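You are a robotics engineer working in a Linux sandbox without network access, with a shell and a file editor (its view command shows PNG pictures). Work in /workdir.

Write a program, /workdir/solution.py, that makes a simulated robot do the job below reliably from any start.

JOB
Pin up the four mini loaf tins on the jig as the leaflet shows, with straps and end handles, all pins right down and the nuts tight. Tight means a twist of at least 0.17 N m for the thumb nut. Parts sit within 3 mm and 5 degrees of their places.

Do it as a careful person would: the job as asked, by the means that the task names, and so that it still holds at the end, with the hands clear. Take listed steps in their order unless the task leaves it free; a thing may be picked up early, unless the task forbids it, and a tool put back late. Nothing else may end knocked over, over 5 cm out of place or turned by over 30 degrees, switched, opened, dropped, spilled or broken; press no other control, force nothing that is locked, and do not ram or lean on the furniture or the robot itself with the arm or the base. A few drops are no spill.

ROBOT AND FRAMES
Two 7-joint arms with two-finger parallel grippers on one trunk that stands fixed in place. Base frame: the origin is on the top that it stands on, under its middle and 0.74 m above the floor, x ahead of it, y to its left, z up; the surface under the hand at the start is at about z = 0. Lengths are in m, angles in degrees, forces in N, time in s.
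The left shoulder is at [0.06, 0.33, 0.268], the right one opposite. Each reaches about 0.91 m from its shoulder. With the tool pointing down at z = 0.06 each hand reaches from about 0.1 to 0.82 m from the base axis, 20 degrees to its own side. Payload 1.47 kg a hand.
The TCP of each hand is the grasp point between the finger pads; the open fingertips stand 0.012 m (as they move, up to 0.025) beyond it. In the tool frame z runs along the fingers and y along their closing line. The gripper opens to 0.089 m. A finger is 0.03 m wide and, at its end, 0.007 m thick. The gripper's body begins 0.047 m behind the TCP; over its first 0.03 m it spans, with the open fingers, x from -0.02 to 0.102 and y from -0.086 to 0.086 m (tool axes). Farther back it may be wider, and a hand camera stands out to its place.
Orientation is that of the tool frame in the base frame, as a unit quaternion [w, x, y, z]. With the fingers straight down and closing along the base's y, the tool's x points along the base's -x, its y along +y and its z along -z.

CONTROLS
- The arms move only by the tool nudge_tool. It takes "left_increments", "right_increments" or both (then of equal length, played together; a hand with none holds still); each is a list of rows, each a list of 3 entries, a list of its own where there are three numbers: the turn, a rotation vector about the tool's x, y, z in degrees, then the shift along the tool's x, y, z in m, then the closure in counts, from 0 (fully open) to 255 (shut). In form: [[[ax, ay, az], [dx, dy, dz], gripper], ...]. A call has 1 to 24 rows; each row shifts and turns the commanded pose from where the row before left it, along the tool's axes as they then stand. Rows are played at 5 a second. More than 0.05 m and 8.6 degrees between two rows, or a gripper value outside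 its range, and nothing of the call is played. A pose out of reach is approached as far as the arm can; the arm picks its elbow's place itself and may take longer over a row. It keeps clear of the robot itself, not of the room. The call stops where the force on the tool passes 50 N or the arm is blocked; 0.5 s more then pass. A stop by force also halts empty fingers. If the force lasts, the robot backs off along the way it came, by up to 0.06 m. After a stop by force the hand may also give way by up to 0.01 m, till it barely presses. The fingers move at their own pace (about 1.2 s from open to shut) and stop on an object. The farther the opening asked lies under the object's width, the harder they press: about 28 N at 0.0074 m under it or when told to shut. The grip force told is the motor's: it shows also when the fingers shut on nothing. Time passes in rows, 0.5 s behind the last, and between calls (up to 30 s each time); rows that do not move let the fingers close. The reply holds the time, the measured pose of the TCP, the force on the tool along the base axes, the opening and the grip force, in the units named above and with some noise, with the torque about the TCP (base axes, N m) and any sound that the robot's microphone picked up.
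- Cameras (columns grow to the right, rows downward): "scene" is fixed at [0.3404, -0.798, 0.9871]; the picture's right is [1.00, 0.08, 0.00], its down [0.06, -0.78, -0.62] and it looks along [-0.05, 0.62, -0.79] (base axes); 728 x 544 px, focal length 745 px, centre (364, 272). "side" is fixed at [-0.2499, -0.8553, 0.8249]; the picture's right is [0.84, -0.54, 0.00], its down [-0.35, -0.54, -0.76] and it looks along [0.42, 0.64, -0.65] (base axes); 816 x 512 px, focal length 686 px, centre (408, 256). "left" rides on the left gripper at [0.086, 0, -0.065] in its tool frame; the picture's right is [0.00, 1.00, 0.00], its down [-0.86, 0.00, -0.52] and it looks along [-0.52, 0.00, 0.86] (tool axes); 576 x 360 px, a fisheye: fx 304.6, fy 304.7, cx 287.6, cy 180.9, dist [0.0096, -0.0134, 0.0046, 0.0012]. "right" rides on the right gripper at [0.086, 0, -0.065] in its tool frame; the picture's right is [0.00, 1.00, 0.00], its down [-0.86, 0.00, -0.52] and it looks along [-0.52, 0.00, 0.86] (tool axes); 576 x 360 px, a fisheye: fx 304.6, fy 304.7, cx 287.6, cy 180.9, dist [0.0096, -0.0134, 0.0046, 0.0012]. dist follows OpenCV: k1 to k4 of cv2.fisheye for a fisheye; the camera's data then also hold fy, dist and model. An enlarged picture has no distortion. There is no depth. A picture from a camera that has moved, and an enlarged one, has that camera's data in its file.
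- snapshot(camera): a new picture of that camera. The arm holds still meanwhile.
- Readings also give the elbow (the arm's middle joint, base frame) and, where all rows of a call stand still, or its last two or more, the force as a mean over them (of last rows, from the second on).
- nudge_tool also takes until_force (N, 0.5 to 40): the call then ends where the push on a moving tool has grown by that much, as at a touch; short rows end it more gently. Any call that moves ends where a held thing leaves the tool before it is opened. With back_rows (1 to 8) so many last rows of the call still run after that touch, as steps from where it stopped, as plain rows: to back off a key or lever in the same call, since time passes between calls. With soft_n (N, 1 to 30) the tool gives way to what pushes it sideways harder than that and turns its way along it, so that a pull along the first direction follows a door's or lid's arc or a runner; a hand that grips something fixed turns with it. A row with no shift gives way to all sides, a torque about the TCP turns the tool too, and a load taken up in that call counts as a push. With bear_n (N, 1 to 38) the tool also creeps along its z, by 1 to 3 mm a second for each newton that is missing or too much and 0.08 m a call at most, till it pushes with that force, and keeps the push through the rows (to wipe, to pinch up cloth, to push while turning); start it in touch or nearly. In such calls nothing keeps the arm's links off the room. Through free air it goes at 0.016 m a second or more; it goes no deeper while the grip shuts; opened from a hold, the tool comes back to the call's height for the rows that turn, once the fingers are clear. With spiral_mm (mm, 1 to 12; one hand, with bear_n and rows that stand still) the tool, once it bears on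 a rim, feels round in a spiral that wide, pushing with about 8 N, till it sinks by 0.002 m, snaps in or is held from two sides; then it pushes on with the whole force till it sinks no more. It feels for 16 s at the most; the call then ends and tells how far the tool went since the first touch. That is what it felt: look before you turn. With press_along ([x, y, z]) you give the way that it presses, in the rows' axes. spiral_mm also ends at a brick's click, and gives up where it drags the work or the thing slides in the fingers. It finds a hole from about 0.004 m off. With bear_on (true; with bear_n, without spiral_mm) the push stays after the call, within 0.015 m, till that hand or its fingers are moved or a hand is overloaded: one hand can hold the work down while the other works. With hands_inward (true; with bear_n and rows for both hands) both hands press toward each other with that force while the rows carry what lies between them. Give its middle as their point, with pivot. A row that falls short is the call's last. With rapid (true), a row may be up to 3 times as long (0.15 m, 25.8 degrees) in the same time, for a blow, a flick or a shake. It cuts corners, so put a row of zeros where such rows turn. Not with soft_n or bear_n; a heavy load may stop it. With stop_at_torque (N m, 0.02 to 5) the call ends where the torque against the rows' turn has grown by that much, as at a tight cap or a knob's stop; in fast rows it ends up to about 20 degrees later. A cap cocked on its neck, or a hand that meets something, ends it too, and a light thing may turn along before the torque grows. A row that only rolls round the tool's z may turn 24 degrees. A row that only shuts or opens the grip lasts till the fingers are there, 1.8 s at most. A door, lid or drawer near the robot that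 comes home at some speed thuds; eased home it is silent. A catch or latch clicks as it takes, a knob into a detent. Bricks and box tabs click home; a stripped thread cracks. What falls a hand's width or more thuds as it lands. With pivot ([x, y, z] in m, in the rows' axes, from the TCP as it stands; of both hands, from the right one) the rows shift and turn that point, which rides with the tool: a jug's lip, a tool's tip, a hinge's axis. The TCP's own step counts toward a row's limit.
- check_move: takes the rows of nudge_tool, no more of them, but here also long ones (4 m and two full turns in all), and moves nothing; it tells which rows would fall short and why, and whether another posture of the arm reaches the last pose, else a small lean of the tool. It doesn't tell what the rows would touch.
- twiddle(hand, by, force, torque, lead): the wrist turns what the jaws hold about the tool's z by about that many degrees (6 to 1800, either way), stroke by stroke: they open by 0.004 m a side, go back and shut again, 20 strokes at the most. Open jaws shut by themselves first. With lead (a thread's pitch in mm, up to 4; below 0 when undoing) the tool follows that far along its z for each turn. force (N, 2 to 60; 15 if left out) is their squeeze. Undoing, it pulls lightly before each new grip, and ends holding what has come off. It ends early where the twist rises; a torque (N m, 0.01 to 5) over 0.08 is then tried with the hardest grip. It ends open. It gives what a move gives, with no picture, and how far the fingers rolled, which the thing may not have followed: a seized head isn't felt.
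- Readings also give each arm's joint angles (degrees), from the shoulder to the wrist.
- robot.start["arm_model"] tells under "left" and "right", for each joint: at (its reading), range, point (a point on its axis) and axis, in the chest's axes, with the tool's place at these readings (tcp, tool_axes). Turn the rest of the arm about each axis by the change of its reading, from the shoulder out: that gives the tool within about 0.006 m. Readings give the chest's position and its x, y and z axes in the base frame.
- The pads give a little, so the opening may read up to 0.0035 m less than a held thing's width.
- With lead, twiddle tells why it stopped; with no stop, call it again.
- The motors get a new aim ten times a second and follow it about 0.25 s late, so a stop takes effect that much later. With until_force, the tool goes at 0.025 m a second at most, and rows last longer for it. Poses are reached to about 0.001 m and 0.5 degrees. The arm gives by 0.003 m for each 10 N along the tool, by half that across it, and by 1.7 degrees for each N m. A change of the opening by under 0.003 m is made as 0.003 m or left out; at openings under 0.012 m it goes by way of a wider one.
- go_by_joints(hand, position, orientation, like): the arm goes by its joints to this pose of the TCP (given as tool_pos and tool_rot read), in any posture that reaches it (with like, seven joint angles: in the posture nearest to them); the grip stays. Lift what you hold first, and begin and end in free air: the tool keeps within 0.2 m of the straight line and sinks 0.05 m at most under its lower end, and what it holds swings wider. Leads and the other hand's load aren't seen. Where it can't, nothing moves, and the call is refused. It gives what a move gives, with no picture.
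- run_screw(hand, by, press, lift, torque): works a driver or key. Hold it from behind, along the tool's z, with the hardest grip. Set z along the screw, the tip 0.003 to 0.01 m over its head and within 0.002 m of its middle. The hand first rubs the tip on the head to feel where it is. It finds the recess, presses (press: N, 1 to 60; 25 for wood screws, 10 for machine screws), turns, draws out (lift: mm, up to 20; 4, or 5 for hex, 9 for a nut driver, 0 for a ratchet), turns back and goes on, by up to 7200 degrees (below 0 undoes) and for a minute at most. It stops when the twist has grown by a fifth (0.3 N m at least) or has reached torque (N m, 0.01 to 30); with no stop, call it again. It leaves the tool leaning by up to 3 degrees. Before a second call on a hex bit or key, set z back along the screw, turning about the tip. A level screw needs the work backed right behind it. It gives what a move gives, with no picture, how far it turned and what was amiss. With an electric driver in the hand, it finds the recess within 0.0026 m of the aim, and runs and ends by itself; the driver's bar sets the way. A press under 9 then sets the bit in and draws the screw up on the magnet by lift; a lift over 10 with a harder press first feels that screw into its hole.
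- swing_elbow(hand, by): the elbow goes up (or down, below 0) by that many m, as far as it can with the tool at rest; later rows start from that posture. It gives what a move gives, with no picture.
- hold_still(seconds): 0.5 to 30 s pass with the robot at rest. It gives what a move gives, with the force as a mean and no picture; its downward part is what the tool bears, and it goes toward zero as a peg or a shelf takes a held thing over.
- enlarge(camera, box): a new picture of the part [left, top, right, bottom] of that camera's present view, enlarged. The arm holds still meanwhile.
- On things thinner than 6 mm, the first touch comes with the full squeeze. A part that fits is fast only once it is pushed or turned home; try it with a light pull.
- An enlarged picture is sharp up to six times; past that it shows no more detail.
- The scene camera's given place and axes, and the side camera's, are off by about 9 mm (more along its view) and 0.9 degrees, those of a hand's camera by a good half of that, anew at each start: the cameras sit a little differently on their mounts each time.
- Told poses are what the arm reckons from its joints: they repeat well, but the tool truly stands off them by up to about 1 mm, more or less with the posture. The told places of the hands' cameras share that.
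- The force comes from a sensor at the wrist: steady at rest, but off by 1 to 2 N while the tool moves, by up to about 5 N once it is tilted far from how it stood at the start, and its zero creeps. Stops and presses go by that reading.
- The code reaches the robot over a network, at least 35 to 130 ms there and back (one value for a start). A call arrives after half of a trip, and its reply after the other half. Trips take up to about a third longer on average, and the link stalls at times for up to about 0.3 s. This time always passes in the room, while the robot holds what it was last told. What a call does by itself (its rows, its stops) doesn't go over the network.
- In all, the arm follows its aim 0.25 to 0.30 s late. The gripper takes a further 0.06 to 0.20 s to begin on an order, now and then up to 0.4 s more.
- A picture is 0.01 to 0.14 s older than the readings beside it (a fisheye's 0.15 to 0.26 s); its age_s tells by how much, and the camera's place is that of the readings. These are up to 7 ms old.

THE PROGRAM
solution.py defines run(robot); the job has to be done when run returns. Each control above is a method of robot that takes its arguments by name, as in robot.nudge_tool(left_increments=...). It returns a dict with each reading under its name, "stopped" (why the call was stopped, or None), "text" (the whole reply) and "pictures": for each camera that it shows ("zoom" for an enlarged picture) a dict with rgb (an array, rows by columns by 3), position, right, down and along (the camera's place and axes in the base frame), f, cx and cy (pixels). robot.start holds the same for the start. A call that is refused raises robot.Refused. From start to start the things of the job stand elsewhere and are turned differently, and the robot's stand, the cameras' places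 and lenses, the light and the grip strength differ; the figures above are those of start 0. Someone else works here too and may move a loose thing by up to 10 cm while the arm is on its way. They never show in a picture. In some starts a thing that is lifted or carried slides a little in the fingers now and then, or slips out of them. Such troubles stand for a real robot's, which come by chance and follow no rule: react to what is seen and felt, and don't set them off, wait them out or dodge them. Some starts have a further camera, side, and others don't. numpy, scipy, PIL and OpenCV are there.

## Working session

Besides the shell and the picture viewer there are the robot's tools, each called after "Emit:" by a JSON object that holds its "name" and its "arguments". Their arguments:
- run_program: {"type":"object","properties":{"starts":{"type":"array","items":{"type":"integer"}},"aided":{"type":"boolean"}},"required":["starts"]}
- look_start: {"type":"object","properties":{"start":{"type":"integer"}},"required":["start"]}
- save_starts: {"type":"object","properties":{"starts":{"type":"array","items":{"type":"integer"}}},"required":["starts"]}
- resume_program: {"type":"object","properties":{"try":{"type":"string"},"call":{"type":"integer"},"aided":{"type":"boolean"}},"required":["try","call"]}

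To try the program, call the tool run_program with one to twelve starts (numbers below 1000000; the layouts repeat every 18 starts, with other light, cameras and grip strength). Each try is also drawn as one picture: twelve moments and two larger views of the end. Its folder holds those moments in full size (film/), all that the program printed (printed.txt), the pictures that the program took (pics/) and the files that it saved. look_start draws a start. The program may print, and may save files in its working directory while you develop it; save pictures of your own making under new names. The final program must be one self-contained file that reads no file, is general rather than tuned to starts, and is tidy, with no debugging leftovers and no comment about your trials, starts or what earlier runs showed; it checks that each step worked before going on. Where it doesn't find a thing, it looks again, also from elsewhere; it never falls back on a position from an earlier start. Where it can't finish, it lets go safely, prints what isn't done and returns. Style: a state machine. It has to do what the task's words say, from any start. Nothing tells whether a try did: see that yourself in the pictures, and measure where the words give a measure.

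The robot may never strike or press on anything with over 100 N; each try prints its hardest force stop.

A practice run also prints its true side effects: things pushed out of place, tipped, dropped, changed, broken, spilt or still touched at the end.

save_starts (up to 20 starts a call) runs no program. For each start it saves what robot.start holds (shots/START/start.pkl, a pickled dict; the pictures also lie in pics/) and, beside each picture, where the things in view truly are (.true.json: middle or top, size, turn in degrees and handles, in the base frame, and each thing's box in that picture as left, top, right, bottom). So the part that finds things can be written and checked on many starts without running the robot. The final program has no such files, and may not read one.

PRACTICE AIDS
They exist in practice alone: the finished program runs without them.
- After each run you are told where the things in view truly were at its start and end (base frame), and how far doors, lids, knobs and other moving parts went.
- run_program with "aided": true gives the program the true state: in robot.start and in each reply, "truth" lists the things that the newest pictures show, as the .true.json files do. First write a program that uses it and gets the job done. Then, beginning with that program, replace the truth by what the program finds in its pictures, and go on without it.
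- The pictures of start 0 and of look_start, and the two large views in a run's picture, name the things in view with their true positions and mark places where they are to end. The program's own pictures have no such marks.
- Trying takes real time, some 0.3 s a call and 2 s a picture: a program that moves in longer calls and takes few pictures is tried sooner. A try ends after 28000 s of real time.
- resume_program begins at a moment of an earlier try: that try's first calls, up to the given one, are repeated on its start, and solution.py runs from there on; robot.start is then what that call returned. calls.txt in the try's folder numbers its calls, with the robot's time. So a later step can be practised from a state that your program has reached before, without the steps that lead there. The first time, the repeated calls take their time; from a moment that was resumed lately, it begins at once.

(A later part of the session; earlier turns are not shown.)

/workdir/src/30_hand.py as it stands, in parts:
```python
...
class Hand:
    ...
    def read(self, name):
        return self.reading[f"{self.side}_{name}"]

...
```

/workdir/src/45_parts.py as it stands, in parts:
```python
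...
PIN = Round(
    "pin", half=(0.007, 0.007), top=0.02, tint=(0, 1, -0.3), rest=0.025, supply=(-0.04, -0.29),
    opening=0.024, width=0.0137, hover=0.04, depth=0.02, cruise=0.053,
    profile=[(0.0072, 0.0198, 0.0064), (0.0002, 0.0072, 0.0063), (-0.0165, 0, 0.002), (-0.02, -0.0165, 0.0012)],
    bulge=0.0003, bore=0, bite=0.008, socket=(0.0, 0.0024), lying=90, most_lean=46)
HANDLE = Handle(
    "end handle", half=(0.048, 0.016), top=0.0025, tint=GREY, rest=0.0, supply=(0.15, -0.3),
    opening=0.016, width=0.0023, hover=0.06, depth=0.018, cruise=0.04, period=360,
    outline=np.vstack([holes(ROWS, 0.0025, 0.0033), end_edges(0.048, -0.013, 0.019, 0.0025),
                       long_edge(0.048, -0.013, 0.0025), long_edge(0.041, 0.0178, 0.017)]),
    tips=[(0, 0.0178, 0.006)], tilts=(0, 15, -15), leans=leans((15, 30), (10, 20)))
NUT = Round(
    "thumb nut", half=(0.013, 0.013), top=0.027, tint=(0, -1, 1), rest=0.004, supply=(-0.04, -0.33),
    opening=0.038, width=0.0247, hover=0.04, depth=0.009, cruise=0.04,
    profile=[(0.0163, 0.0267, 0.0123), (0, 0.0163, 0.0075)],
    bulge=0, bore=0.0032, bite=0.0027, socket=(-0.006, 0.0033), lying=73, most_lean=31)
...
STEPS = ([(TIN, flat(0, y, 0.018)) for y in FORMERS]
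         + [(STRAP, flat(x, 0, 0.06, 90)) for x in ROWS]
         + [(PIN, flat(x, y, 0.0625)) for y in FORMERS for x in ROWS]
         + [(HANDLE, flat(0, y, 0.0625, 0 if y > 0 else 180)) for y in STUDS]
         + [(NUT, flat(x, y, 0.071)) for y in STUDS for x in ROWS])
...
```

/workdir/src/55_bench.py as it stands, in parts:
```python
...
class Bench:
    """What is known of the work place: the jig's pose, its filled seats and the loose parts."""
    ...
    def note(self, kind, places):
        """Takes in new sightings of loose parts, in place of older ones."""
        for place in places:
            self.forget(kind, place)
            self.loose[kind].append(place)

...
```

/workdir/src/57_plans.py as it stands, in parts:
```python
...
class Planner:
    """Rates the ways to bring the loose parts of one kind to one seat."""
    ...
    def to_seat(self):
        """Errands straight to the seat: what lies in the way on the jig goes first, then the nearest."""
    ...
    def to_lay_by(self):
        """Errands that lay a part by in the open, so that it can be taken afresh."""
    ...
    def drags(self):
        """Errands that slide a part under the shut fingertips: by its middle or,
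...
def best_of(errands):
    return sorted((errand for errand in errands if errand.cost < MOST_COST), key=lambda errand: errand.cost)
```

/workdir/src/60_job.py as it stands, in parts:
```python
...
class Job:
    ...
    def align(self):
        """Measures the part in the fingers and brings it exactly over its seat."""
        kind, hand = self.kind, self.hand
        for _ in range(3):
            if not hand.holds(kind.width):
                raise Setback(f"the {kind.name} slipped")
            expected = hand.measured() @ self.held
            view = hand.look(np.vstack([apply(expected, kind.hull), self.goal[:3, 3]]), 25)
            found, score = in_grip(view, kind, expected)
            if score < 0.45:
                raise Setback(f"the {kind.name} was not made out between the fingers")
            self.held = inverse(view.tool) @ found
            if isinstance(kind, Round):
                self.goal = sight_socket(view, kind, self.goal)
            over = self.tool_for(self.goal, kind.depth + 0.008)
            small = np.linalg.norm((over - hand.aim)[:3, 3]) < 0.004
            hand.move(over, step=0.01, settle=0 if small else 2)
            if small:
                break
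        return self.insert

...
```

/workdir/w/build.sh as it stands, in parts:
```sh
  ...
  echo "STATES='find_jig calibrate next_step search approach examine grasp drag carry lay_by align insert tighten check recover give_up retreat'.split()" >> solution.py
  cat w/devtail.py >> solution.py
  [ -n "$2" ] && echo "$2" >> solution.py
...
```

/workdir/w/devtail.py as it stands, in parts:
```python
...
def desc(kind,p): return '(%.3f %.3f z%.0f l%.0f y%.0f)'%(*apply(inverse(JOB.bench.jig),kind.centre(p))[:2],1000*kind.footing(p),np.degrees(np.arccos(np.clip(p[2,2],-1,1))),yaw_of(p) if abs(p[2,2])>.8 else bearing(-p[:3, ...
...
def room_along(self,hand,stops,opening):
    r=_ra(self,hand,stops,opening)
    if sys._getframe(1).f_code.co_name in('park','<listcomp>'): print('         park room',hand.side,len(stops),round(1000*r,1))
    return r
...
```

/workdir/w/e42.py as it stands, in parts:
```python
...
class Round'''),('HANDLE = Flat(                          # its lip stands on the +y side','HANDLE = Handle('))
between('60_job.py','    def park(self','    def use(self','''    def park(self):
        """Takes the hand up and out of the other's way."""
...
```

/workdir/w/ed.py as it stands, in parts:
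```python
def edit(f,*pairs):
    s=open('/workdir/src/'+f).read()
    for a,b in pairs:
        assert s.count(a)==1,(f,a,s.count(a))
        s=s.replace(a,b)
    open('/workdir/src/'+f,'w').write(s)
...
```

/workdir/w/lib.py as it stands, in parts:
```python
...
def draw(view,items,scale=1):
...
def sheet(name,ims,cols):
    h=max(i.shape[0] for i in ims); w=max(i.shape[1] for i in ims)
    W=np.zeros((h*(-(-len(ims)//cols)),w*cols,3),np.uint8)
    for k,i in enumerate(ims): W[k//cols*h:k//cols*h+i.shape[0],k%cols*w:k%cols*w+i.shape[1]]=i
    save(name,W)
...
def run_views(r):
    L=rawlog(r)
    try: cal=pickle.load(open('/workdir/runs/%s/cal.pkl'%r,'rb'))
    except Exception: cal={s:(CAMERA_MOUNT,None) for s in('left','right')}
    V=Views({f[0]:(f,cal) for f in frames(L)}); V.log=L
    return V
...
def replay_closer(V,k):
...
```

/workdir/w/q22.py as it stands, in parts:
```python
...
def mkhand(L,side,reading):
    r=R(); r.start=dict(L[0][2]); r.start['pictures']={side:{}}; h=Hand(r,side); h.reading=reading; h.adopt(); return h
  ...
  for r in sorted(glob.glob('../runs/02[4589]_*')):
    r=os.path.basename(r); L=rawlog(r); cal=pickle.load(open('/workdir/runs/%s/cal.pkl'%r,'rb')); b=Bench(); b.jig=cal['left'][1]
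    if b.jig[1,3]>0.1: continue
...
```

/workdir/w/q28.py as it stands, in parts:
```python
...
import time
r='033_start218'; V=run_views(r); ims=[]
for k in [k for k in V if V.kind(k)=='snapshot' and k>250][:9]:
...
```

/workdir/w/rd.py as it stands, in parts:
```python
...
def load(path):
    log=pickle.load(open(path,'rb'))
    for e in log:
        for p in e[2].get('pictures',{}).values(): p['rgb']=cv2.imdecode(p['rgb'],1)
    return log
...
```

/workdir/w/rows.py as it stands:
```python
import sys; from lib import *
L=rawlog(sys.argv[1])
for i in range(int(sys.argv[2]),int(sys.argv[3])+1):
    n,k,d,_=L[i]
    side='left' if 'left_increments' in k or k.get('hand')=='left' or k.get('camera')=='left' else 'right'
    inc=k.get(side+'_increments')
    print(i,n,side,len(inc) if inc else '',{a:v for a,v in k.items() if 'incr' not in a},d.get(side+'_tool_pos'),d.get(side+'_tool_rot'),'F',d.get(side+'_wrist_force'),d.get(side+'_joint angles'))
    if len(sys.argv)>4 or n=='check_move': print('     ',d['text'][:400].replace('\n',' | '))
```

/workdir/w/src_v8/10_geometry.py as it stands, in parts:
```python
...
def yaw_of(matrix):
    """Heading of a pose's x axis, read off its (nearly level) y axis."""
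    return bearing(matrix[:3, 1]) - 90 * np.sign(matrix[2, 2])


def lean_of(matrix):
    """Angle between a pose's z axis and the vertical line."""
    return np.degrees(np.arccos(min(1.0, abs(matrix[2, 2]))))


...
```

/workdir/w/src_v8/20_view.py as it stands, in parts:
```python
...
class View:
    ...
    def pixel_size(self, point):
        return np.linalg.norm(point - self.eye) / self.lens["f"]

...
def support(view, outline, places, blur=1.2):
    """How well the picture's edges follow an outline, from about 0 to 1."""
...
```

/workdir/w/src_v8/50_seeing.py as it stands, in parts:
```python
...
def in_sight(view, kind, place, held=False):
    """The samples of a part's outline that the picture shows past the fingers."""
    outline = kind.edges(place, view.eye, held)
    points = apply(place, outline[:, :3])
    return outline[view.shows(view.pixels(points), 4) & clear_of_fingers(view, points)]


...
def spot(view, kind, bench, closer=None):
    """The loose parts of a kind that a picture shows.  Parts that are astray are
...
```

```bash
cd /workdir/w; sed -n '/#401 in_grip/,/#419/p' ../runs/033_start230/out.txt | cut -c1-200; python3 rows.py 033_start230 401 407; cat > q30.py <<'E'
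from lib import *
ims=[]
for r,ks in (('033_start226',(730,735)),('033_start230',(401,415))):
  V=run_views(r); N=pickle.load(open('/workdir/runs/%s/notes.pkl'%r,'rb'))
  for i,what,kn,e,(p,sc) in N:
    if i not in ks: continue
    kind=NUT if kn=='thumb nut' else HANDLE
    view=V[i][0]; o=in_sight(view,kind,p,True); w,c=np.unique(o[:,6],return_counts=True)
    blur = 1.2 * np.clip(round(0.0003 / view.pixel_size(p[:3, 3])), 1, 3)
    print(i,sc,w,c,[round(float(support(view,o[o[:,6]==x],p,blur)),2) for x in w])
    ims.append(draw(view,[(o[o[:,6]==x],p,'',col) for x,col in zip(w,[(255,0,0),(0,255,0),(0,0,255)])]))
sheet('v1.png',ims,2)
E
python3 q30.py
```

```text
      #401 in_grip 0.79 d [-0.4  0.1  1.1] [-0.1  0.2 -0.3] 
      #404 nudge_tool {'until_force': 4} [0.2997, -0.1438, 0.0976] F [-0.5, -0.6, 0.9] w 0.0025 row 9 (right): touch 
      #406 nudge_tool {'bear_n': 8, 'spiral_mm': 3.5} [0.2992, -0.1458, 0.0968] F [-1.6, 11.6, 3.9] w 0.0028 None ['the right tool went since the first touch:[-0.0012, -0.0025, -0.0009]']
 576.8 #406 recover !!!!!!!! the end handle did not go onto its seat
 578.6 #408 carry w 0.0028 f 24.6
      route [(-0.0, -0.178, 0.1), (-0.0, -0.176, 0.1), (0.0, -0.176, 0.088)]
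 580.4 #410 recover !!!!!!!! the right arm did not get there (it fell short)
 582.1 #412 carry w 0.0025 f 25.0
      route [(-0.143, -0.18, 0.09), (-0.143, -0.176, 0.09), (-0.143, -0.176, 0.088), (-0.0, -0.176, 0.088), (0.0, -0.176, 0.088)]
      #415 in_grip 0.77 d [-0.1  0.  -2.9] [-0.1 -0.3  0.1] 
      #418 nudge_tool {'until_force': 4} [0.2999, -0.1436, 0.0976] F [0.0, -0.4, 0.2] w 0.0025 row 10 (right): touch 
 591.9 #419 check [0.2999, -0.1436, 0.0975]
401 enlarge right  {'camera': 'right', 'box': [124, 91, 374, 342]} None None F None None
402 nudge_tool right 1 {} [0.3005, -0.1432, 0.1191] [-0.001, 1.0, 0.002, 0.0] F [0.1, -0.5, -0.4] [2.2, -27.9, 37.4, 158.0, 23.0, 47.2, 20.0]
403 nudge_tool right 2 {} [0.2997, -0.1435, 0.1146] [-0.001, 1.0, 0.002, -0.001] F [0.0, -0.3, -0.2] [2.2, -27.3, 37.7, 158.4, 23.1, 46.2, 20.1]
404 nudge_tool right 10 {'until_force': 4} [0.2997, -0.1438, 0.0976] [-0.001, 1.0, 0.002, -0.001] F [-0.5, -0.6, 0.9] [1.6, -24.1, 39.1, 159.6, 22.9, 41.9, 20.5]
405 nudge_tool right 10 {'bear_n': 8, 'press_along': [0.003748561604418912, 0.0009822326016374406, 0.9999924917243201]} [0.3008, -0.1432, 0.0976] [-0.002, 1.0, 0.002, -0.001] F [-1.9, -2.0, 7.8] [1.6, -23.9, 39.1, 159.5, 22.8, 41.8, 20.5]
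406 nudge_tool right 2 {'bear_n': 8, 'press_along': [0.001991982072161351, 0.004003963964324362, 0.9999900000899993], 'spiral_mm': 3.5} [0.2992, -0.1458, 0.0968] [-0.009, 1.0, 0.002, 0.005] F [-1.6, 11.6, 3.9] [3.3, -24.8, 37.3, 160.9, 23.7, 40.5, 19.6]
407 nudge_tool right 1 {} [0.2993, -0.146, 0.0967] [-0.009, 1.0, 0.003, 0.005] F [-1.1, 11.1, 3.6] [3.3, -24.8, 37.3, 161.0, 23.7, 40.5, 19.6]
730 0.41364485471859397 [0.5 0.9 1. ] [32 20 15] [0.91, 0.99, 0.33]
735 0.49122967668079526 [0.5 0.9 1. ] [32 20 15] [0.91, 0.99, 0.39]
401 0.7945148426533861 [0.05 1.  ] [19 24] [0.65, 0.93]
415 0.7711587482513603 [0.05 1.  ] [19 24] [0.76, 0.84]
```

View /workdir/w/v1.png

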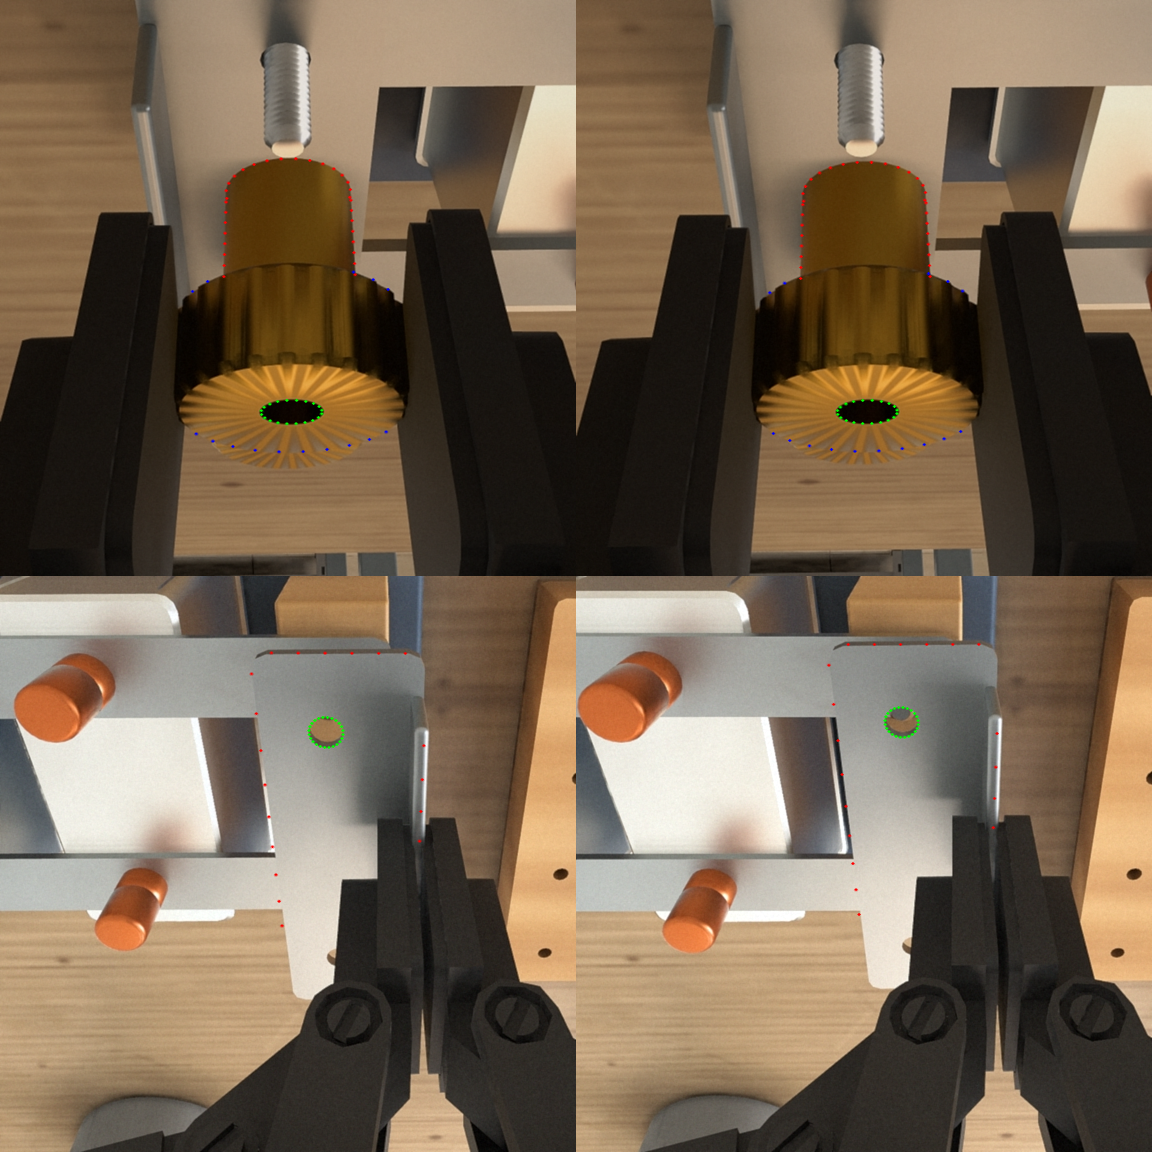

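```bash
cd /workdir/w; python3 - <<'E'
from ed import *
edit('60_job.py',('if score < 0.45:','if score < 0.38:'))
s=open('devtail.py').read()
s=s.replace("in('park','<listcomp>'): print('         park room'","=='park': print('         park room'")
open('devtail.py','w').write(s)
E
cat > q31.py <<'E'
from q22 import *
r='033_start218'; V=run_views(r); L=V.log; cal=pickle.load(open('/workdir/runs/%s/cal.pkl'%r,'rb'))
view,jig=V[429][:2]; b=Bench(); b.jig=jig; b.filled=STEPS[:13]
b.note(HANDLE,spot(view,HANDLE,b)); b.note(PIN,spot(view,PIN,b,replay_closer(V,429))); print([desc(b,PIN,p) for p in b.loose[PIN]])
hands=[mkhand(L,s,L[428][2]) for s in('left','right')]
for h in hands: h.jig=cal[h.side][1]; h.reaches=lambda s:True
P=Planner(b,hands,PIN,STEPS[13][1])
print(len(P.to_seat()),len(P.to_lay_by()))
for e in best_of(P.drags())[:5]: print(e.hand.side,round(e.cost,2),(e.goals[0]-e.part)[:3,3],yaw_of(e.pick),lean_of(e.pick))
E
python3 q31.py; cp -r ../src src_v9; ./build.sh dev "BUDGET=9000; CALLS=2500; STEP_CALLS=600"
```

```text
['(0.113 -0.261 z-0 l90 y175)']
0 0
right 0.56 [-0.0176 -0.0177  0.    ] 0.0 0.0
right 0.56 [ 0.0065 -0.0241  0.    ] 0.0 0.0
left 0.56 [-0.0176 -0.0177  0.    ] -30.000000000000043 0.0
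left 0.56 [-0.0176 -0.0177  0.    ] 0.0 0.0
left 0.56 [ 0.0065 -0.0241  0.    ] -30.000000000000043 0.0
2308 solution.py
```

Emit:
{"name": "run_program", "arguments": {"starts": [216,234,218,252,219,224,225,228,229,231,235,239]}}

```text
start 216: the program ran to its end; ended at 1497 s after 602 calls; force stops 0; side effects: none; picture: runs/034_start216/film.png
truly, at the start (base frame, m): mini loaf tin middle [0.055, 0.139, 0.021], turned -73.0 degrees; mini loaf tin middle [0.237, 0.362, 0.021], turned 168.0 degrees; mini loaf tin middle [0.317, 0.203, 0.021], turned -100.0 degrees; mini loaf tin middle [0.407, 0.342, 0.021], turned 24.0 degrees; flat strap middle [0.418, -0.05, 0.015], turned -90.0 degrees; flat strap middle [0.466, -0.05, 0.015], turned -90.0 degrees; tack pin middle [0.195, -0.305, 0.025], turned -90.0 degrees; tack pin middle [0.195, -0.35, 0.025], turned -90.0 degrees; tack pin middle [0.238, -0.305, 0.025], turned -90.0 degrees; tack pin middle [0.238, -0.35, 0.025], turned -90.0 degrees; tack pin middle [0.281, -0.305, 0.025], turned -90.0 degrees; tack pin middle [0.281, -0.35, 0.025], turned -90.0 degrees; tack pin middle [0.324, -0.305, 0.025], turned -90.0 degrees; tack pin middle [0.324, -0.35, 0.025], turned -90.0 degrees; end handle middle [0.418, -0.294, 0.009], turned -114.0 degrees; end handle middle [0.493, -0.36, 0.009], turned -90.0 degrees
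truly, at the end (base frame, m): mini loaf tin middle [0.3, 0.067, 0.039], turned -90.0 degrees; mini loaf tin middle [0.3, -0.089, 0.039], turned 90.0 degrees; mini loaf tin middle [0.3, -0.167, 0.039], turned -90.0 degrees; mini loaf tin middle [0.3, -0.011, 0.039], turned -90.0 degrees; flat strap middle [0.268, -0.05, 0.061], turned -90.0 degrees; flat strap middle [0.332, -0.05, 0.061], turned -90.0 degrees; tack pin middle [0.268, 0.067, 0.062], turned -45.0 degrees; tack pin middle [0.332, 0.067, 0.062], turned -45.0 degrees; tack pin middle [0.268, -0.167, 0.062], turned -90.0 degrees; tack pin middle [0.268, -0.011, 0.062], turned -90.0 degrees; tack pin middle [0.332, -0.167, 0.062], turned -90.0 degrees; tack pin middle [0.332, -0.089, 0.062], turned -90.0 degrees; tack pin middle [0.268, -0.089, 0.062], turned -90.0 degrees; tack pin middle [0.332, -0.011, 0.062], turned -91.0 degrees; end handle middle [0.3, -0.229, 0.071], turned -90.0 degrees; end handle middle [0.301, 0.129, 0.071], turned 90.0 degrees
END t 1497.3

start 234: the program ran to its end; ended at 1472 s after 609 calls; force stops 0; side effects: none; picture: runs/034_start234/film.png
truly, at the start (base frame, m): mini loaf tin middle [0.055, 0.139, 0.021], turned -73.0 degrees; mini loaf tin middle [0.237, 0.362, 0.021], turned 168.0 degrees; mini loaf tin middle [0.317, 0.203, 0.021], turned -100.0 degrees; mini loaf tin middle [0.407, 0.342, 0.021], turned 24.0 degrees; flat strap middle [0.418, -0.05, 0.015], turned -90.0 degrees; flat strap middle [0.466, -0.05, 0.015], turned -90.0 degrees; tack pin middle [0.195, -0.305, 0.025], turned -90.0 degrees; tack pin middle [0.195, -0.35, 0.025], turned -90.0 degrees; tack pin middle [0.238, -0.305, 0.025], turned -90.0 degrees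; tack pin middle [0.238, -0.35, 0.025], turned -90.0 degrees; tack pin middle [0.281, -0.305, 0.025], turned -90.0 degrees; tack pin middle [0.281, -0.35, 0.025], turned -90.0 degrees; tack pin middle [0.324, -0.305, 0.025], turned -90.0 degrees; tack pin middle [0.324, -0.35, 0.025], turned -90.0 degrees; end handle middle [0.418, -0.294, 0.009], turned -114.0 degrees; end handle middle [0.493, -0.36, 0.009], turned -90.0 degrees
truly, at the end (base frame, m): mini loaf tin middle [0.3, 0.067, 0.039], turned -90.0 degrees; mini loaf tin middle [0.3, -0.089, 0.039], turned 90.0 degrees; mini loaf tin middle [0.3, -0.167, 0.039], turned -90.0 degrees; mini loaf tin middle [0.3, -0.011, 0.039], turned -90.0 degrees; flat strap middle [0.269, -0.05, 0.061], turned -90.0 degrees; flat strap middle [0.332, -0.05, 0.061], turned -90.0 degrees; tack pin middle [0.268, 0.067, 0.062], turned -45.0 degrees; tack pin middle [0.332, 0.067, 0.062], turned -45.0 degrees; tack pin middle [0.268, -0.167, 0.062], turned -91.0 degrees; tack pin middle [0.268, -0.011, 0.062], turned -90.0 degrees; tack pin middle [0.332, -0.167, 0.062], turned -90.0 degrees; tack pin middle [0.332, -0.089, 0.062], turned -90.0 degrees; tack pin middle [0.268, -0.089, 0.062], turned -90.0 degrees; tack pin middle [0.332, -0.011, 0.062], turned -90.0 degrees; end handle middle [0.3, -0.228, 0.071], turned -90.0 degrees; end handle middle [0.301, 0.129, 0.071], turned 90.0 degrees
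END t 1472.0

start 218: the program ran to its end; ended at 2008 s after 1091 calls; force stops 0; side effects: none; picture: runs/034_start218/film.png
truly, at the start (base frame, m): mini loaf tin middle [0.138, 0.209, 0.021], turned 155.0 degrees; mini loaf tin middle [0.24, 0.46, 0.021], turned 104.0 degrees; mini loaf tin middle [0.403, 0.305, 0.021], turned -114.0 degrees; mini loaf tin middle [0.414, 0.451, 0.021], turned -95.0 degrees; flat strap middle [0.418, 0.05, 0.015], turned -90.0 degrees; flat strap middle [0.466, 0.05, 0.015], turned -90.0 degrees; tack pin middle [0.195, -0.205, 0.025], turned -90.0 degrees; tack pin middle [0.195, -0.25, 0.025], turned -90.0 degrees; tack pin middle [0.238, -0.205, 0.025], turned -90.0 degrees; tack pin middle [0.238, -0.25, 0.025], turned -90.0 degrees; tack pin middle [0.281, -0.205, 0.025], turned -90.0 degrees; tack pin middle [0.281, -0.25, 0.025], turned -90.0 degrees; tack pin middle [0.324, -0.205, 0.025], turned -90.0 degrees; tack pin middle [0.324, -0.25, 0.025], turned -90.0 degrees; end handle middle [0.43, -0.183, 0.009], turned -105.0 degrees; end handle middle [0.487, -0.288, 0.009], turned -102.0 degrees
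truly, at the end (base frame, m): mini loaf tin middle [0.301, 0.088, 0.039], turned 90.0 degrees; mini loaf tin middle [0.301, 0.167, 0.039], turned 91.0 degrees; mini loaf tin middle [0.301, -0.067, 0.039], turned -90.0 degrees; mini loaf tin middle [0.301, 0.01, 0.039], turned -90.0 degrees; flat strap middle [0.268, 0.049, 0.061], turned -90.0 degrees; flat strap middle [0.333, 0.05, 0.061], turned -90.0 degrees; tack pin middle [0.332, 0.167, 0.062], turned -39.0 degrees; tack pin middle [0.268, 0.166, 0.062], turned -45.0 degrees; tack pin middle [0.268, 0.011, 0.062], turned -90.0 degrees; tack pin middle [0.332, 0.089, 0.062], turned -45.0 degrees; tack pin middle [0.268, -0.067, 0.062], turned -90.0 degrees; tack pin middle [0.268, 0.089, 0.062], turned -90.0 degrees; tack pin middle [0.332, -0.067, 0.062], turned -90.0 degrees; tack pin middle [0.332, 0.011, 0.062], turned -90.0 degrees; end handle middle [0.299, -0.129, 0.071], turned -89.0 degrees; end handle middle [0.3, 0.229, 0.071], turned 90.0 degrees
 871.8 #714 recover !!!!!!!! the pin lay otherwise than it had seemed
 896.6 #737 recover !!!!!!!! the pin lay otherwise than it had seemed
 925.3 #761 recover !!!!!!!! the pin lay where it could not be gripped
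 968.0 #794 recover !!!!!!!! the pin had to be gripped afresh
1025.6 #838 recover !!!!!!!! the left arm did not get there (stopped in row 4 (left hand): the held thing left the tool; the commanded pose is now the measured one)
1086.6 #884 recover !!!!!!!! the right arm did not get there (stopped in row 16 (right hand): the held thing left the tool; the commanded pose is now the measured one)
1369.0 #976 recover !!!!!!!! the left arm did not get there (stopped in row 12 (left hand): the held thing left the tool; the commanded pose is now the measured one)
END t 2007.8

start 252: the program ran to its end; ended at 1182 s after 846 calls; force stops 0; side effects: none; picture: runs/034_start252/film.png
truly, at the start (base frame, m): mini loaf tin middle [0.055, 0.139, 0.021], turned -73.0 degrees; mini loaf tin middle [0.237, 0.362, 0.021], turned 168.0 degrees; mini loaf tin middle [0.317, 0.203, 0.021], turned -100.0 degrees; mini loaf tin middle [0.407, 0.342, 0.021], turned 24.0 degrees; flat strap middle [0.418, -0.05, 0.015], turned -90.0 degrees; flat strap middle [0.466, -0.05, 0.015], turned -90.0 degrees; tack pin middle [0.195, -0.305, 0.025], turned -90.0 degrees; tack pin middle [0.195, -0.35, 0.025], turned -90.0 degrees; tack pin middle [0.238, -0.305, 0.025], turned -90.0 degrees; tack pin middle [0.238, -0.35, 0.025], turned -90.0 degrees; tack pin middle [0.281, -0.305, 0.025], turned -90.0 degrees; tack pin middle [0.281, -0.35, 0.025], turned -90.0 degrees; tack pin middle [0.324, -0.305, 0.025], turned -90.0 degrees; tack pin middle [0.324, -0.35, 0.025], turned -90.0 degrees; end handle middle [0.418, -0.294, 0.009], turned -114.0 degrees; end handle middle [0.493, -0.36, 0.009], turned -90.0 degrees
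truly, at the end (base frame, m): mini loaf tin middle [0.3, 0.068, 0.039], turned -90.0 degrees; mini loaf tin middle [0.3, -0.089, 0.039], turned 90.0 degrees; mini loaf tin middle [0.301, -0.167, 0.039], turned -90.0 degrees; mini loaf tin middle [0.3, -0.011, 0.039], turned -90.0 degrees; flat strap middle [0.268, -0.05, 0.061], turned -90.0 degrees; flat strap middle [0.392, -0.098, 0.001], turned -90.0 degrees; tack pin middle [0.195, -0.305, 0.025], turned -90.0 degrees; tack pin middle [0.195, -0.35, 0.025], turned -90.0 degrees; tack pin middle [0.238, -0.305, 0.025], turned -90.0 degrees; tack pin middle [0.238, -0.35, 0.025], turned -90.0 degrees; tack pin middle [0.281, -0.305, 0.025], turned -90.0 degrees; tack pin middle [0.281, -0.35, 0.025], turned -90.0 degrees; tack pin middle [0.324, -0.305, 0.025], turned -90.0 degrees; tack pin middle [0.324, -0.35, 0.025], turned -90.0 degrees; end handle middle [0.414, -0.307, 0.009], turned -97.0 degrees; end handle middle [0.493, -0.36, 0.009], turned -90.0 degrees
1025.4 #722 recover !!!!!!!! the strap lay where it could not be gripped
1061.9 #748 recover !!!!!!!! the strap lay where it could not be gripped
1097.1 #776 recover !!!!!!!! the strap lay where it could not be gripped
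1138.2 #805 recover !!!!!!!! the strap lay where it could not be gripped
1160.3 #827 recover !!!!!!!! the strap lay otherwise than it had seemed
1168.9 #844 give_up !!!!!!!! too many calls for one part
Stopped because too many calls for one part. Not done: 1 x strap, 8 x pin, 2 x end handle, 4 x thumb nut
END t 1181.9

start 219: the program ran to its end; ended at 1352 s after 545 calls; force stops 0; side effects: none; picture: runs/034_start219/film.png
truly, at the start (base frame, m): mini loaf tin middle [0.087, 0.578, 0.021], turned -55.0 degrees; mini loaf tin middle [0.073, 0.749, 0.021], turned -122.0 degrees; mini loaf tin middle [0.375, 0.727, 0.021], turned -86.0 degrees; mini loaf tin middle [0.345, 0.815, 0.021], turned -82.0 degrees; flat strap middle [0.418, 0.45, 0.015], turned -91.0 degrees; flat strap middle [0.466, 0.45, 0.015], turned -90.0 degrees; tack pin middle [0.195, 0.195, 0.025], turned -90.0 degrees; tack pin middle [0.195, 0.15, 0.025], turned -90.0 degrees; tack pin middle [0.238, 0.195, 0.025], turned -90.0 degrees; tack pin middle [0.238, 0.15, 0.025], turned -90.0 degrees; tack pin middle [0.281, 0.195, 0.025], turned -90.0 degrees; tack pin middle [0.281, 0.15, 0.025], turned -90.0 degrees; tack pin middle [0.324, 0.195, 0.025], turned -90.0 degrees; tack pin middle [0.324, 0.15, 0.025], turned -90.0 degrees; end handle middle [0.455, 0.199, 0.009], turned 57.0 degrees; end handle middle [0.472, 0.075, 0.009], turned -88.0 degrees
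truly, at the end (base frame, m): mini loaf tin middle [0.301, 0.489, 0.039], turned -90.0 degrees; mini loaf tin middle [0.301, 0.567, 0.039], turned 90.0 degrees; mini loaf tin middle [0.301, 0.333, 0.039], turned -91.0 degrees; mini loaf tin middle [0.301, 0.411, 0.039], turned -90.0 degrees; flat strap middle [0.269, 0.45, 0.061], turned -90.0 degrees; flat strap middle [0.333, 0.45, 0.061], turned -90.0 degrees; tack pin middle [0.268, 0.567, 0.062], turned 0.0 degrees; tack pin middle [0.332, 0.567, 0.062], turned 0.0 degrees; tack pin middle [0.268, 0.333, 0.062], turned -45.0 degrees; tack pin middle [0.268, 0.489, 0.062], turned 0.0 degrees; tack pin middle [0.268, 0.411, 0.062], turned -45.0 degrees; tack pin middle [0.332, 0.489, 0.062], turned 0.0 degrees; tack pin middle [0.332, 0.333, 0.062], turned -45.0 degrees; tack pin middle [0.332, 0.411, 0.062], turned -45.0 degrees; end handle middle [0.299, 0.629, 0.071], turned 90.0 degrees; end handle middle [0.299, 0.271, 0.071], turned -90.0 degrees
END t 1351.8

start 224: the program ran to its end; ended at 1460 s after 579 calls; force stops 0; side effects: none; picture: runs/034_start224/film.png
truly, at the start (base frame, m): mini loaf tin middle [0.135, 0.677, 0.021], turned -122.0 degrees; mini loaf tin middle [0.174, 0.817, 0.021], turned -158.0 degrees; mini loaf tin middle [0.443, 0.734, 0.021], turned -97.0 degrees; mini loaf tin middle [0.398, 0.873, 0.021], turned 27.0 degrees; flat strap middle [0.418, 0.45, 0.015], turned -90.0 degrees; flat strap middle [0.466, 0.45, 0.015], turned -90.0 degrees; tack pin middle [0.195, 0.195, 0.025], turned -90.0 degrees; tack pin middle [0.195, 0.15, 0.025], turned -90.0 degrees; tack pin middle [0.238, 0.195, 0.025], turned -90.0 degrees; tack pin middle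 [0.238, 0.15, 0.025], turned -90.0 degrees; tack pin middle [0.281, 0.195, 0.025], turned -90.0 degrees; tack pin middle [0.281, 0.15, 0.025], turned -90.0 degrees; tack pin middle [0.324, 0.195, 0.025], turned -90.0 degrees; tack pin middle [0.324, 0.15, 0.025], turned -90.0 degrees; end handle middle [0.421, 0.184, 0.009], turned -94.0 degrees; end handle middle [0.466, 0.078, 0.009], turned -80.0 degrees
truly, at the end (base frame, m): mini loaf tin middle [0.301, 0.333, 0.039], turned 90.0 degrees; mini loaf tin middle [0.301, 0.49, 0.039], turned 90.0 degrees; mini loaf tin middle [0.301, 0.411, 0.039], turned -90.0 degrees; mini loaf tin middle [0.301, 0.568, 0.039], turned -90.0 degrees; flat strap middle [0.269, 0.45, 0.061], turned -90.0 degrees; flat strap middle [0.333, 0.451, 0.061], turned -90.0 degrees; tack pin middle [0.269, 0.567, 0.062], turned 0.0 degrees; tack pin middle [0.332, 0.567, 0.062], turned 0.0 degrees; tack pin middle [0.268, 0.333, 0.062], turned -45.0 degrees; tack pin middle [0.268, 0.489, 0.062], turned 0.0 degrees; tack pin middle [0.269, 0.411, 0.062], turned -45.0 degrees; tack pin middle [0.332, 0.489, 0.062], turned 0.0 degrees; tack pin middle [0.333, 0.333, 0.062], turned -45.0 degrees; tack pin middle [0.333, 0.411, 0.062], turned -45.0 degrees; end handle middle [0.3, 0.271, 0.071], turned -89.0 degrees; end handle middle [0.299, 0.629, 0.071], turned 90.0 degrees
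 575.5 #380 recover !!!!!!!! the left arm did not get there (stopped in row 24 (left hand): the held thing left the tool; the commanded pose is now the measured one)
 647.6 #435 recover !!!!!!!! the left arm did not get there (stopped in row 6 (left hand): the held thing left the tool; the commanded pose is now the measured one)
END t 1459.5

start 225: the program ran to its end; ended at 1430 s after 560 calls; force stops 0; side effects: none; picture: runs/034_start225/film.png
truly, at the start (base frame, m): mini loaf tin middle [0.124, 0.64, 0.021], turned -41.0 degrees; mini loaf tin middle [0.252, 0.883, 0.021], turned -176.0 degrees; mini loaf tin middle [0.384, 0.709, 0.021], turned -77.0 degrees; mini loaf tin middle [0.393, 0.882, 0.021], turned -41.0 degrees; flat strap middle [0.418, 0.45, 0.015], turned -90.0 degrees; flat strap middle [0.466, 0.45, 0.015], turned -90.0 degrees; tack pin middle [0.195, 0.195, 0.025], turned -90.0 degrees; tack pin middle [0.195, 0.15, 0.025], turned -90.0 degrees; tack pin middle [0.238, 0.195, 0.025], turned -90.0 degrees; tack pin middle [0.238, 0.15, 0.025], turned -90.0 degrees; tack pin middle [0.281, 0.195, 0.025], turned -90.0 degrees; tack pin middle [0.281, 0.15, 0.025], turned -90.0 degrees; tack pin middle [0.324, 0.195, 0.025], turned -90.0 degrees; tack pin middle [0.324, 0.15, 0.025], turned -90.0 degrees; end handle middle [0.502, 0.18, 0.009], turned -79.0 degrees; end handle middle [0.435, 0.083, 0.009], turned -76.0 degrees
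truly, at the end (base frame, m): mini loaf tin middle [0.301, 0.49, 0.039], turned -90.0 degrees; mini loaf tin middle [0.301, 0.568, 0.039], turned -90.0 degrees; mini loaf tin middle [0.301, 0.333, 0.039], turned -90.0 degrees; mini loaf tin middle [0.301, 0.412, 0.039], turned -90.0 degrees; flat strap middle [0.269, 0.451, 0.061], turned -90.0 degrees; flat strap middle [0.333, 0.451, 0.061], turned -90.0 degrees; tack pin middle [0.268, 0.567, 0.062], turned 0.0 degrees; tack pin middle [0.332, 0.567, 0.062], turned 0.0 degrees; tack pin middle [0.268, 0.333, 0.062], turned -45.0 degrees; tack pin middle [0.268, 0.489, 0.062], turned 0.0 degrees; tack pin middle [0.268, 0.411, 0.062], turned -44.0 degrees; tack pin middle [0.332, 0.489, 0.062], turned -1.0 degrees; tack pin middle [0.332, 0.333, 0.062], turned -45.0 degrees; tack pin middle [0.332, 0.411, 0.062], turned -45.0 degrees; end handle middle [0.299, 0.271, 0.071], turned -89.0 degrees; end handle middle [0.301, 0.629, 0.071], turned 90.0 degrees
 119.3 #77 recover !!!!!!!! the fingers met something on the way to the tin
END t 1429.9

start 228: the program ran to its end; ended at 1407 s after 571 calls; force stops 0; side effects: none; picture: runs/034_start228/film.png
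truly, at the start (base frame, m): mini loaf tin middle [0.162, 0.504, 0.021], turned -119.0 degrees; mini loaf tin middle [0.086, 0.635, 0.021], turned -44.0 degrees; mini loaf tin middle [0.309, 0.537, 0.021], turned -105.0 degrees; mini loaf tin middle [0.289, 0.719, 0.021], turned -78.0 degrees; flat strap middle [0.418, 0.25, 0.015], turned -90.0 degrees; flat strap middle [0.466, 0.25, 0.015], turned -90.0 degrees; tack pin middle [0.195, -0.005, 0.025], turned -90.0 degrees; tack pin middle [0.195, -0.05, 0.025], turned -90.0 degrees; tack pin middle [0.238, -0.005, 0.025], turned -90.0 degrees; tack pin middle [0.238, -0.05, 0.025], turned -90.0 degrees; tack pin middle [0.281, -0.005, 0.025], turned -90.0 degrees; tack pin middle [0.281, -0.05, 0.025], turned -90.0 degrees; tack pin middle [0.324, -0.005, 0.025], turned -90.0 degrees; tack pin middle [0.324, -0.05, 0.025], turned -90.0 degrees; end handle middle [0.489, -0.028, 0.009], turned -106.0 degrees; end handle middle [0.431, -0.135, 0.009], turned -77.0 degrees
truly, at the end (base frame, m): mini loaf tin middle [0.3, 0.211, 0.039], turned 90.0 degrees; mini loaf tin middle [0.3, 0.367, 0.039], turned -90.0 degrees; mini loaf tin middle [0.3, 0.133, 0.039], turned -90.0 degrees; mini loaf tin middle [0.301, 0.289, 0.039], turned 90.0 degrees; flat strap middle [0.268, 0.25, 0.061], turned -90.0 degrees; flat strap middle [0.333, 0.25, 0.061], turned -90.0 degrees; tack pin middle [0.332, 0.211, 0.062], turned -45.0 degrees; tack pin middle [0.332, 0.367, 0.062], turned 0.0 degrees; tack pin middle [0.268, 0.211, 0.062], turned -45.0 degrees; tack pin middle [0.268, 0.367, 0.062], turned 0.0 degrees; tack pin middle [0.268, 0.133, 0.062], turned -90.0 degrees; tack pin middle [0.268, 0.289, 0.062],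 turned -45.0 degrees; tack pin middle [0.332, 0.133, 0.062], turned -90.0 degrees; tack pin middle [0.332, 0.289, 0.062], turned -45.0 degrees; end handle middle [0.3, 0.071, 0.071], turned -90.0 degrees; end handle middle [0.3, 0.429, 0.071], turned 90.0 degrees
 180.6 #121 recover !!!!!!!! the fingers did not close on the tin
END t 1407.2

start 229: the program ran to its end; ended at 1535 s after 647 calls; force stops 0; side effects: none; picture: runs/034_start229/film.png
truly, at the start (base frame, m): mini loaf tin middle [0.076, 0.626, 0.021], turned -42.0 degrees; mini loaf tin middle [0.247, 0.754, 0.021], turned -76.0 degrees; mini loaf tin middle [0.41, 0.717, 0.021], turned -98.0 degrees; mini loaf tin middle [0.321, 0.86, 0.021], turned -112.0 degrees; flat strap middle [0.418, 0.45, 0.015], turned -90.0 degrees; flat strap middle [0.466, 0.45, 0.015], turned -90.0 degrees; tack pin middle [0.195, 0.195, 0.025], turned -90.0 degrees; tack pin middle [0.195, 0.15, 0.025], turned -90.0 degrees; tack pin middle [0.238, 0.195, 0.025], turned -90.0 degrees; tack pin middle [0.238, 0.15, 0.025], turned -90.0 degrees; tack pin middle [0.281, 0.195, 0.025], turned -90.0 degrees; tack pin middle [0.281, 0.15, 0.025], turned -90.0 degrees; tack pin middle [0.324, 0.195, 0.025], turned -90.0 degrees; tack pin middle [0.324, 0.15, 0.025], turned -90.0 degrees; end handle middle [0.489, 0.182, 0.009], turned -121.0 degrees; end handle middle [0.436, 0.101, 0.009], turned -92.0 degrees
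truly, at the end (base frame, m): mini loaf tin middle [0.3, 0.333, 0.039], turned -90.0 degrees; mini loaf tin middle [0.301, 0.489, 0.039], turned -90.0 degrees; mini loaf tin middle [0.301, 0.411, 0.039], turned -90.0 degrees; mini loaf tin middle [0.301, 0.567, 0.039], turned -90.0 degrees; flat strap middle [0.268, 0.451, 0.061], turned -90.0 degrees; flat strap middle [0.333, 0.449, 0.061], turned -90.0 degrees; tack pin middle [0.332, 0.567, 0.062], turned 56.0 degrees; tack pin middle [0.268, 0.567, 0.062], turned 0.0 degrees; tack pin middle [0.268, 0.333, 0.062], turned -45.0 degrees; tack pin middle [0.268, 0.489, 0.062], turned 0.0 degrees; tack pin middle [0.268, 0.411, 0.062], turned -45.0 degrees; tack pin middle [0.332, 0.489, 0.062], turned 0.0 degrees; tack pin middle [0.332, 0.333, 0.062], turned -45.0 degrees; tack pin middle [0.332, 0.411, 0.062], turned -45.0 degrees; end handle middle [0.3, 0.629, 0.071], turned 90.0 degrees; end handle middle [0.299, 0.271, 0.071], turned -90.0 degrees
  86.9 #61 recover !!!!!!!! the left arm did not get there (stopped in row 5 (left hand): the held thing left the tool; the commanded pose is now the measured one)
 234.0 #172 recover !!!!!!!! the left arm did not get there (stopped in row 2 (left hand): the held thing left the tool; the commanded pose is now the measured one)
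 490.8 #353 recover !!!!!!!! the left arm did not get there (stopped in row 24 (left hand): the held thing left the tool; the commanded pose is now the measured one)
 576.3 #418 recover !!!!!!!! the pin had to be gripped afresh
END t 1535.4

start 231: the program ran to its end; ended at 1428 s after 545 calls; force stops 0; side effects: none; picture: runs/034_start231/film.png
truly, at the start (base frame, m): mini loaf tin middle [0.133, 0.703, 0.021], turned -66.0 degrees; mini loaf tin middle [0.214, 0.845, 0.021], turned -77.0 degrees; mini loaf tin middle [0.479, 0.742, 0.021], turned -91.0 degrees; mini loaf tin middle [0.394, 0.895, 0.021], turned -99.0 degrees; flat strap middle [0.418, 0.45, 0.015], turned -90.0 degrees; flat strap middle [0.466, 0.45, 0.015], turned -90.0 degrees; tack pin middle [0.195, 0.195, 0.025], turned -90.0 degrees; tack pin middle [0.195, 0.15, 0.025], turned -90.0 degrees; tack pin middle [0.238, 0.195, 0.025], turned -90.0 degrees; tack pin middle [0.238, 0.15, 0.025], turned -90.0 degrees; tack pin middle [0.281, 0.195, 0.025], turned -90.0 degrees; tack pin middle [0.281, 0.15, 0.025], turned -90.0 degrees; tack pin middle [0.324, 0.195, 0.025], turned -90.0 degrees; tack pin middle [0.324, 0.15, 0.025], turned -90.0 degrees; end handle middle [0.421, 0.211, 0.009], turned -84.0 degrees; end handle middle [0.459, 0.126, 0.009], turned -75.0 degrees
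truly, at the end (base frame, m): mini loaf tin middle [0.301, 0.333, 0.039], turned -90.0 degrees; mini loaf tin middle [0.301, 0.489, 0.039], turned -90.0 degrees; mini loaf tin middle [0.301, 0.411, 0.039], turned -90.0 degrees; mini loaf tin middle [0.301, 0.567, 0.039], turned -90.0 degrees; flat strap middle [0.269, 0.451, 0.061], turned -90.0 degrees; flat strap middle [0.333, 0.45, 0.061], turned -90.0 degrees; tack pin middle [0.268, 0.567, 0.062], turned 0.0 degrees; tack pin middle [0.333, 0.567, 0.062], turned -8.0 degrees; tack pin middle [0.268, 0.333, 0.062], turned -44.0 degrees; tack pin middle [0.268, 0.489, 0.062], turned 0.0 degrees; tack pin middle [0.269, 0.411, 0.062], turned -45.0 degrees; tack pin middle [0.332, 0.489, 0.062], turned 0.0 degrees; tack pin middle [0.332, 0.333, 0.062], turned -45.0 degrees; tack pin middle [0.333, 0.411, 0.062], turned -45.0 degrees; end handle middle [0.3, 0.271, 0.071], turned -90.0 degrees; end handle middle [0.301, 0.629, 0.071], turned 91.0 degrees
END t 1428.2

start 235: the program ran to its end; ended at 1601 s after 669 calls; force stops 0; side effects: none; picture: runs/034_start235/film.png
truly, at the start (base frame, m): mini loaf tin middle [0.094, 0.236, 0.021], turned 98.0 degrees; mini loaf tin middle [0.25, 0.453, 0.021], turned 32.0 degrees; mini loaf tin middle [0.381, 0.308, 0.021], turned -80.0 degrees; mini loaf tin middle [0.459, 0.402, 0.021], turned -82.0 degrees; flat strap middle [0.418, 0.05, 0.015], turned -90.0 degrees; flat strap middle [0.466, 0.05, 0.015], turned -90.0 degrees; tack pin middle [0.195, -0.205, 0.025], turned -90.0 degrees; tack pin middle [0.195, -0.25, 0.025], turned -90.0 degrees; tack pin middle [0.238, -0.205, 0.025], turned -90.0 degrees; tack pin middle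 [0.238, -0.25, 0.025], turned -90.0 degrees; tack pin middle [0.281, -0.205, 0.025], turned -90.0 degrees; tack pin middle [0.281, -0.25, 0.025], turned -90.0 degrees; tack pin middle [0.324, -0.205, 0.025], turned -90.0 degrees; tack pin middle [0.324, -0.25, 0.025], turned -90.0 degrees; end handle middle [0.478, -0.229, 0.009], turned -82.0 degrees; end handle middle [0.415, -0.327, 0.009], turned -101.0 degrees
truly, at the end (base frame, m): mini loaf tin middle [0.3, 0.167, 0.039], turned 91.0 degrees; mini loaf tin middle [0.3, 0.089, 0.039], turned -90.0 degrees; mini loaf tin middle [0.3, -0.067, 0.039], turned -91.0 degrees; mini loaf tin middle [0.3, 0.011, 0.039], turned -91.0 degrees; flat strap middle [0.268, 0.05, 0.061], turned -90.0 degrees; flat strap middle [0.332, 0.05, 0.061], turned -90.0 degrees; tack pin middle [0.332, 0.011, 0.062], turned 73.0 degrees; tack pin middle [0.332, 0.167, 0.062], turned -74.0 degrees; tack pin middle [0.268, 0.011, 0.062], turned -164.0 degrees; tack pin middle [0.268, 0.167, 0.062], turned -45.0 degrees; tack pin middle [0.268, -0.067, 0.062], turned -136.0 degrees; tack pin middle [0.268, 0.089, 0.062], turned 105.0 degrees; tack pin middle [0.332, -0.068, 0.062], turned 106.0 degrees; tack pin middle [0.332, 0.089, 0.062], turned 76.0 degrees; end handle middle [0.299, -0.129, 0.071], turned -90.0 degrees; end handle middle [0.3, 0.229, 0.071], turned 90.0 degrees
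 146.5 #94 recover !!!!!!!! the left arm did not get there (stopped in row 5 (left hand): the held thing left the tool; the commanded pose is now the measured one)
 310.4 #203 recover !!!!!!!! the tin lay where it could not be gripped
END t 1600.8

start 239: the program ran to its end; ended at 1501 s after 627 calls; force stops 1, the hardest at 50 N; side effects: none; picture: runs/034_start239/film.png
truly, at the start (base frame, m): mini loaf tin middle [0.185, 0.274, 0.021], turned 122.0 degrees; mini loaf tin middle [0.248, 0.408, 0.021], turned -111.0 degrees; mini loaf tin middle [0.337, 0.303, 0.021], turned -86.0 degrees; mini loaf tin middle [0.458, 0.476, 0.021], turned 62.0 degrees; flat strap middle [0.418, 0.05, 0.015], turned -90.0 degrees; flat strap middle [0.466, 0.05, 0.015], turned -90.0 degrees; tack pin middle [0.195, -0.205, 0.025], turned -90.0 degrees; tack pin middle [0.195, -0.25, 0.025], turned -90.0 degrees; tack pin middle [0.238, -0.205, 0.025], turned -90.0 degrees; tack pin middle [0.238, -0.25, 0.025], turned -90.0 degrees; tack pin middle [0.281, -0.205, 0.025], turned -90.0 degrees; tack pin middle [0.281, -0.25, 0.025], turned -90.0 degrees; tack pin middle [0.324, -0.205, 0.025], turned -90.0 degrees; tack pin middle [0.324, -0.25, 0.025], turned -90.0 degrees; end handle middle [0.478, -0.179, 0.009], turned -82.0 degrees; end handle middle [0.454, -0.315, 0.009], turned -106.0 degrees
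truly, at the end (base frame, m): mini loaf tin middle [0.3, 0.167, 0.039], turned 90.0 degrees; mini loaf tin middle [0.3, 0.088, 0.039], turned -90.0 degrees; mini loaf tin middle [0.3, -0.067, 0.039], turned -90.0 degrees; mini loaf tin middle [0.3, 0.011, 0.039], turned 91.0 degrees; flat strap middle [0.268, 0.05, 0.061], turned -90.0 degrees; flat strap middle [0.332, 0.05, 0.061], turned -90.0 degrees; tack pin middle [0.332, 0.011, 0.062], turned -157.0 degrees; tack pin middle [0.332, 0.167, 0.062], turned -13.0 degrees; tack pin middle [0.268, 0.011, 0.062], turned 137.0 degrees; tack pin middle [0.268, 0.167, 0.062], turned 100.0 degrees; tack pin middle [0.268, -0.067, 0.062], turned 105.0 degrees; tack pin middle [0.268, 0.089, 0.062], turned 105.0 degrees; tack pin middle [0.332, -0.067, 0.062], turned 47.0 degrees; tack pin middle [0.332, 0.089, 0.062], turned -76.0 degrees; end handle middle [0.3, -0.129, 0.071], turned -91.0 degrees; end handle middle [0.3, 0.229, 0.071], turned 90.0 degrees
 207.7 #133 recover !!!!!!!! the right arm did not get there (stopped in row 5 (right hand): the held thing left the tool; the commanded pose is now the measured one)
 261.5 #176 recover !!!!!!!! the right arm did not get there (stopped in row 2 (right hand): the held thing left the tool; the commanded pose is now the measured one)
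 688.5 #481 recover !!!!!!!! the left arm did not get there (stopped in row 3 (left hand): the held thing left the tool; the commanded pose is now the measured one)
END t 1501.1
```

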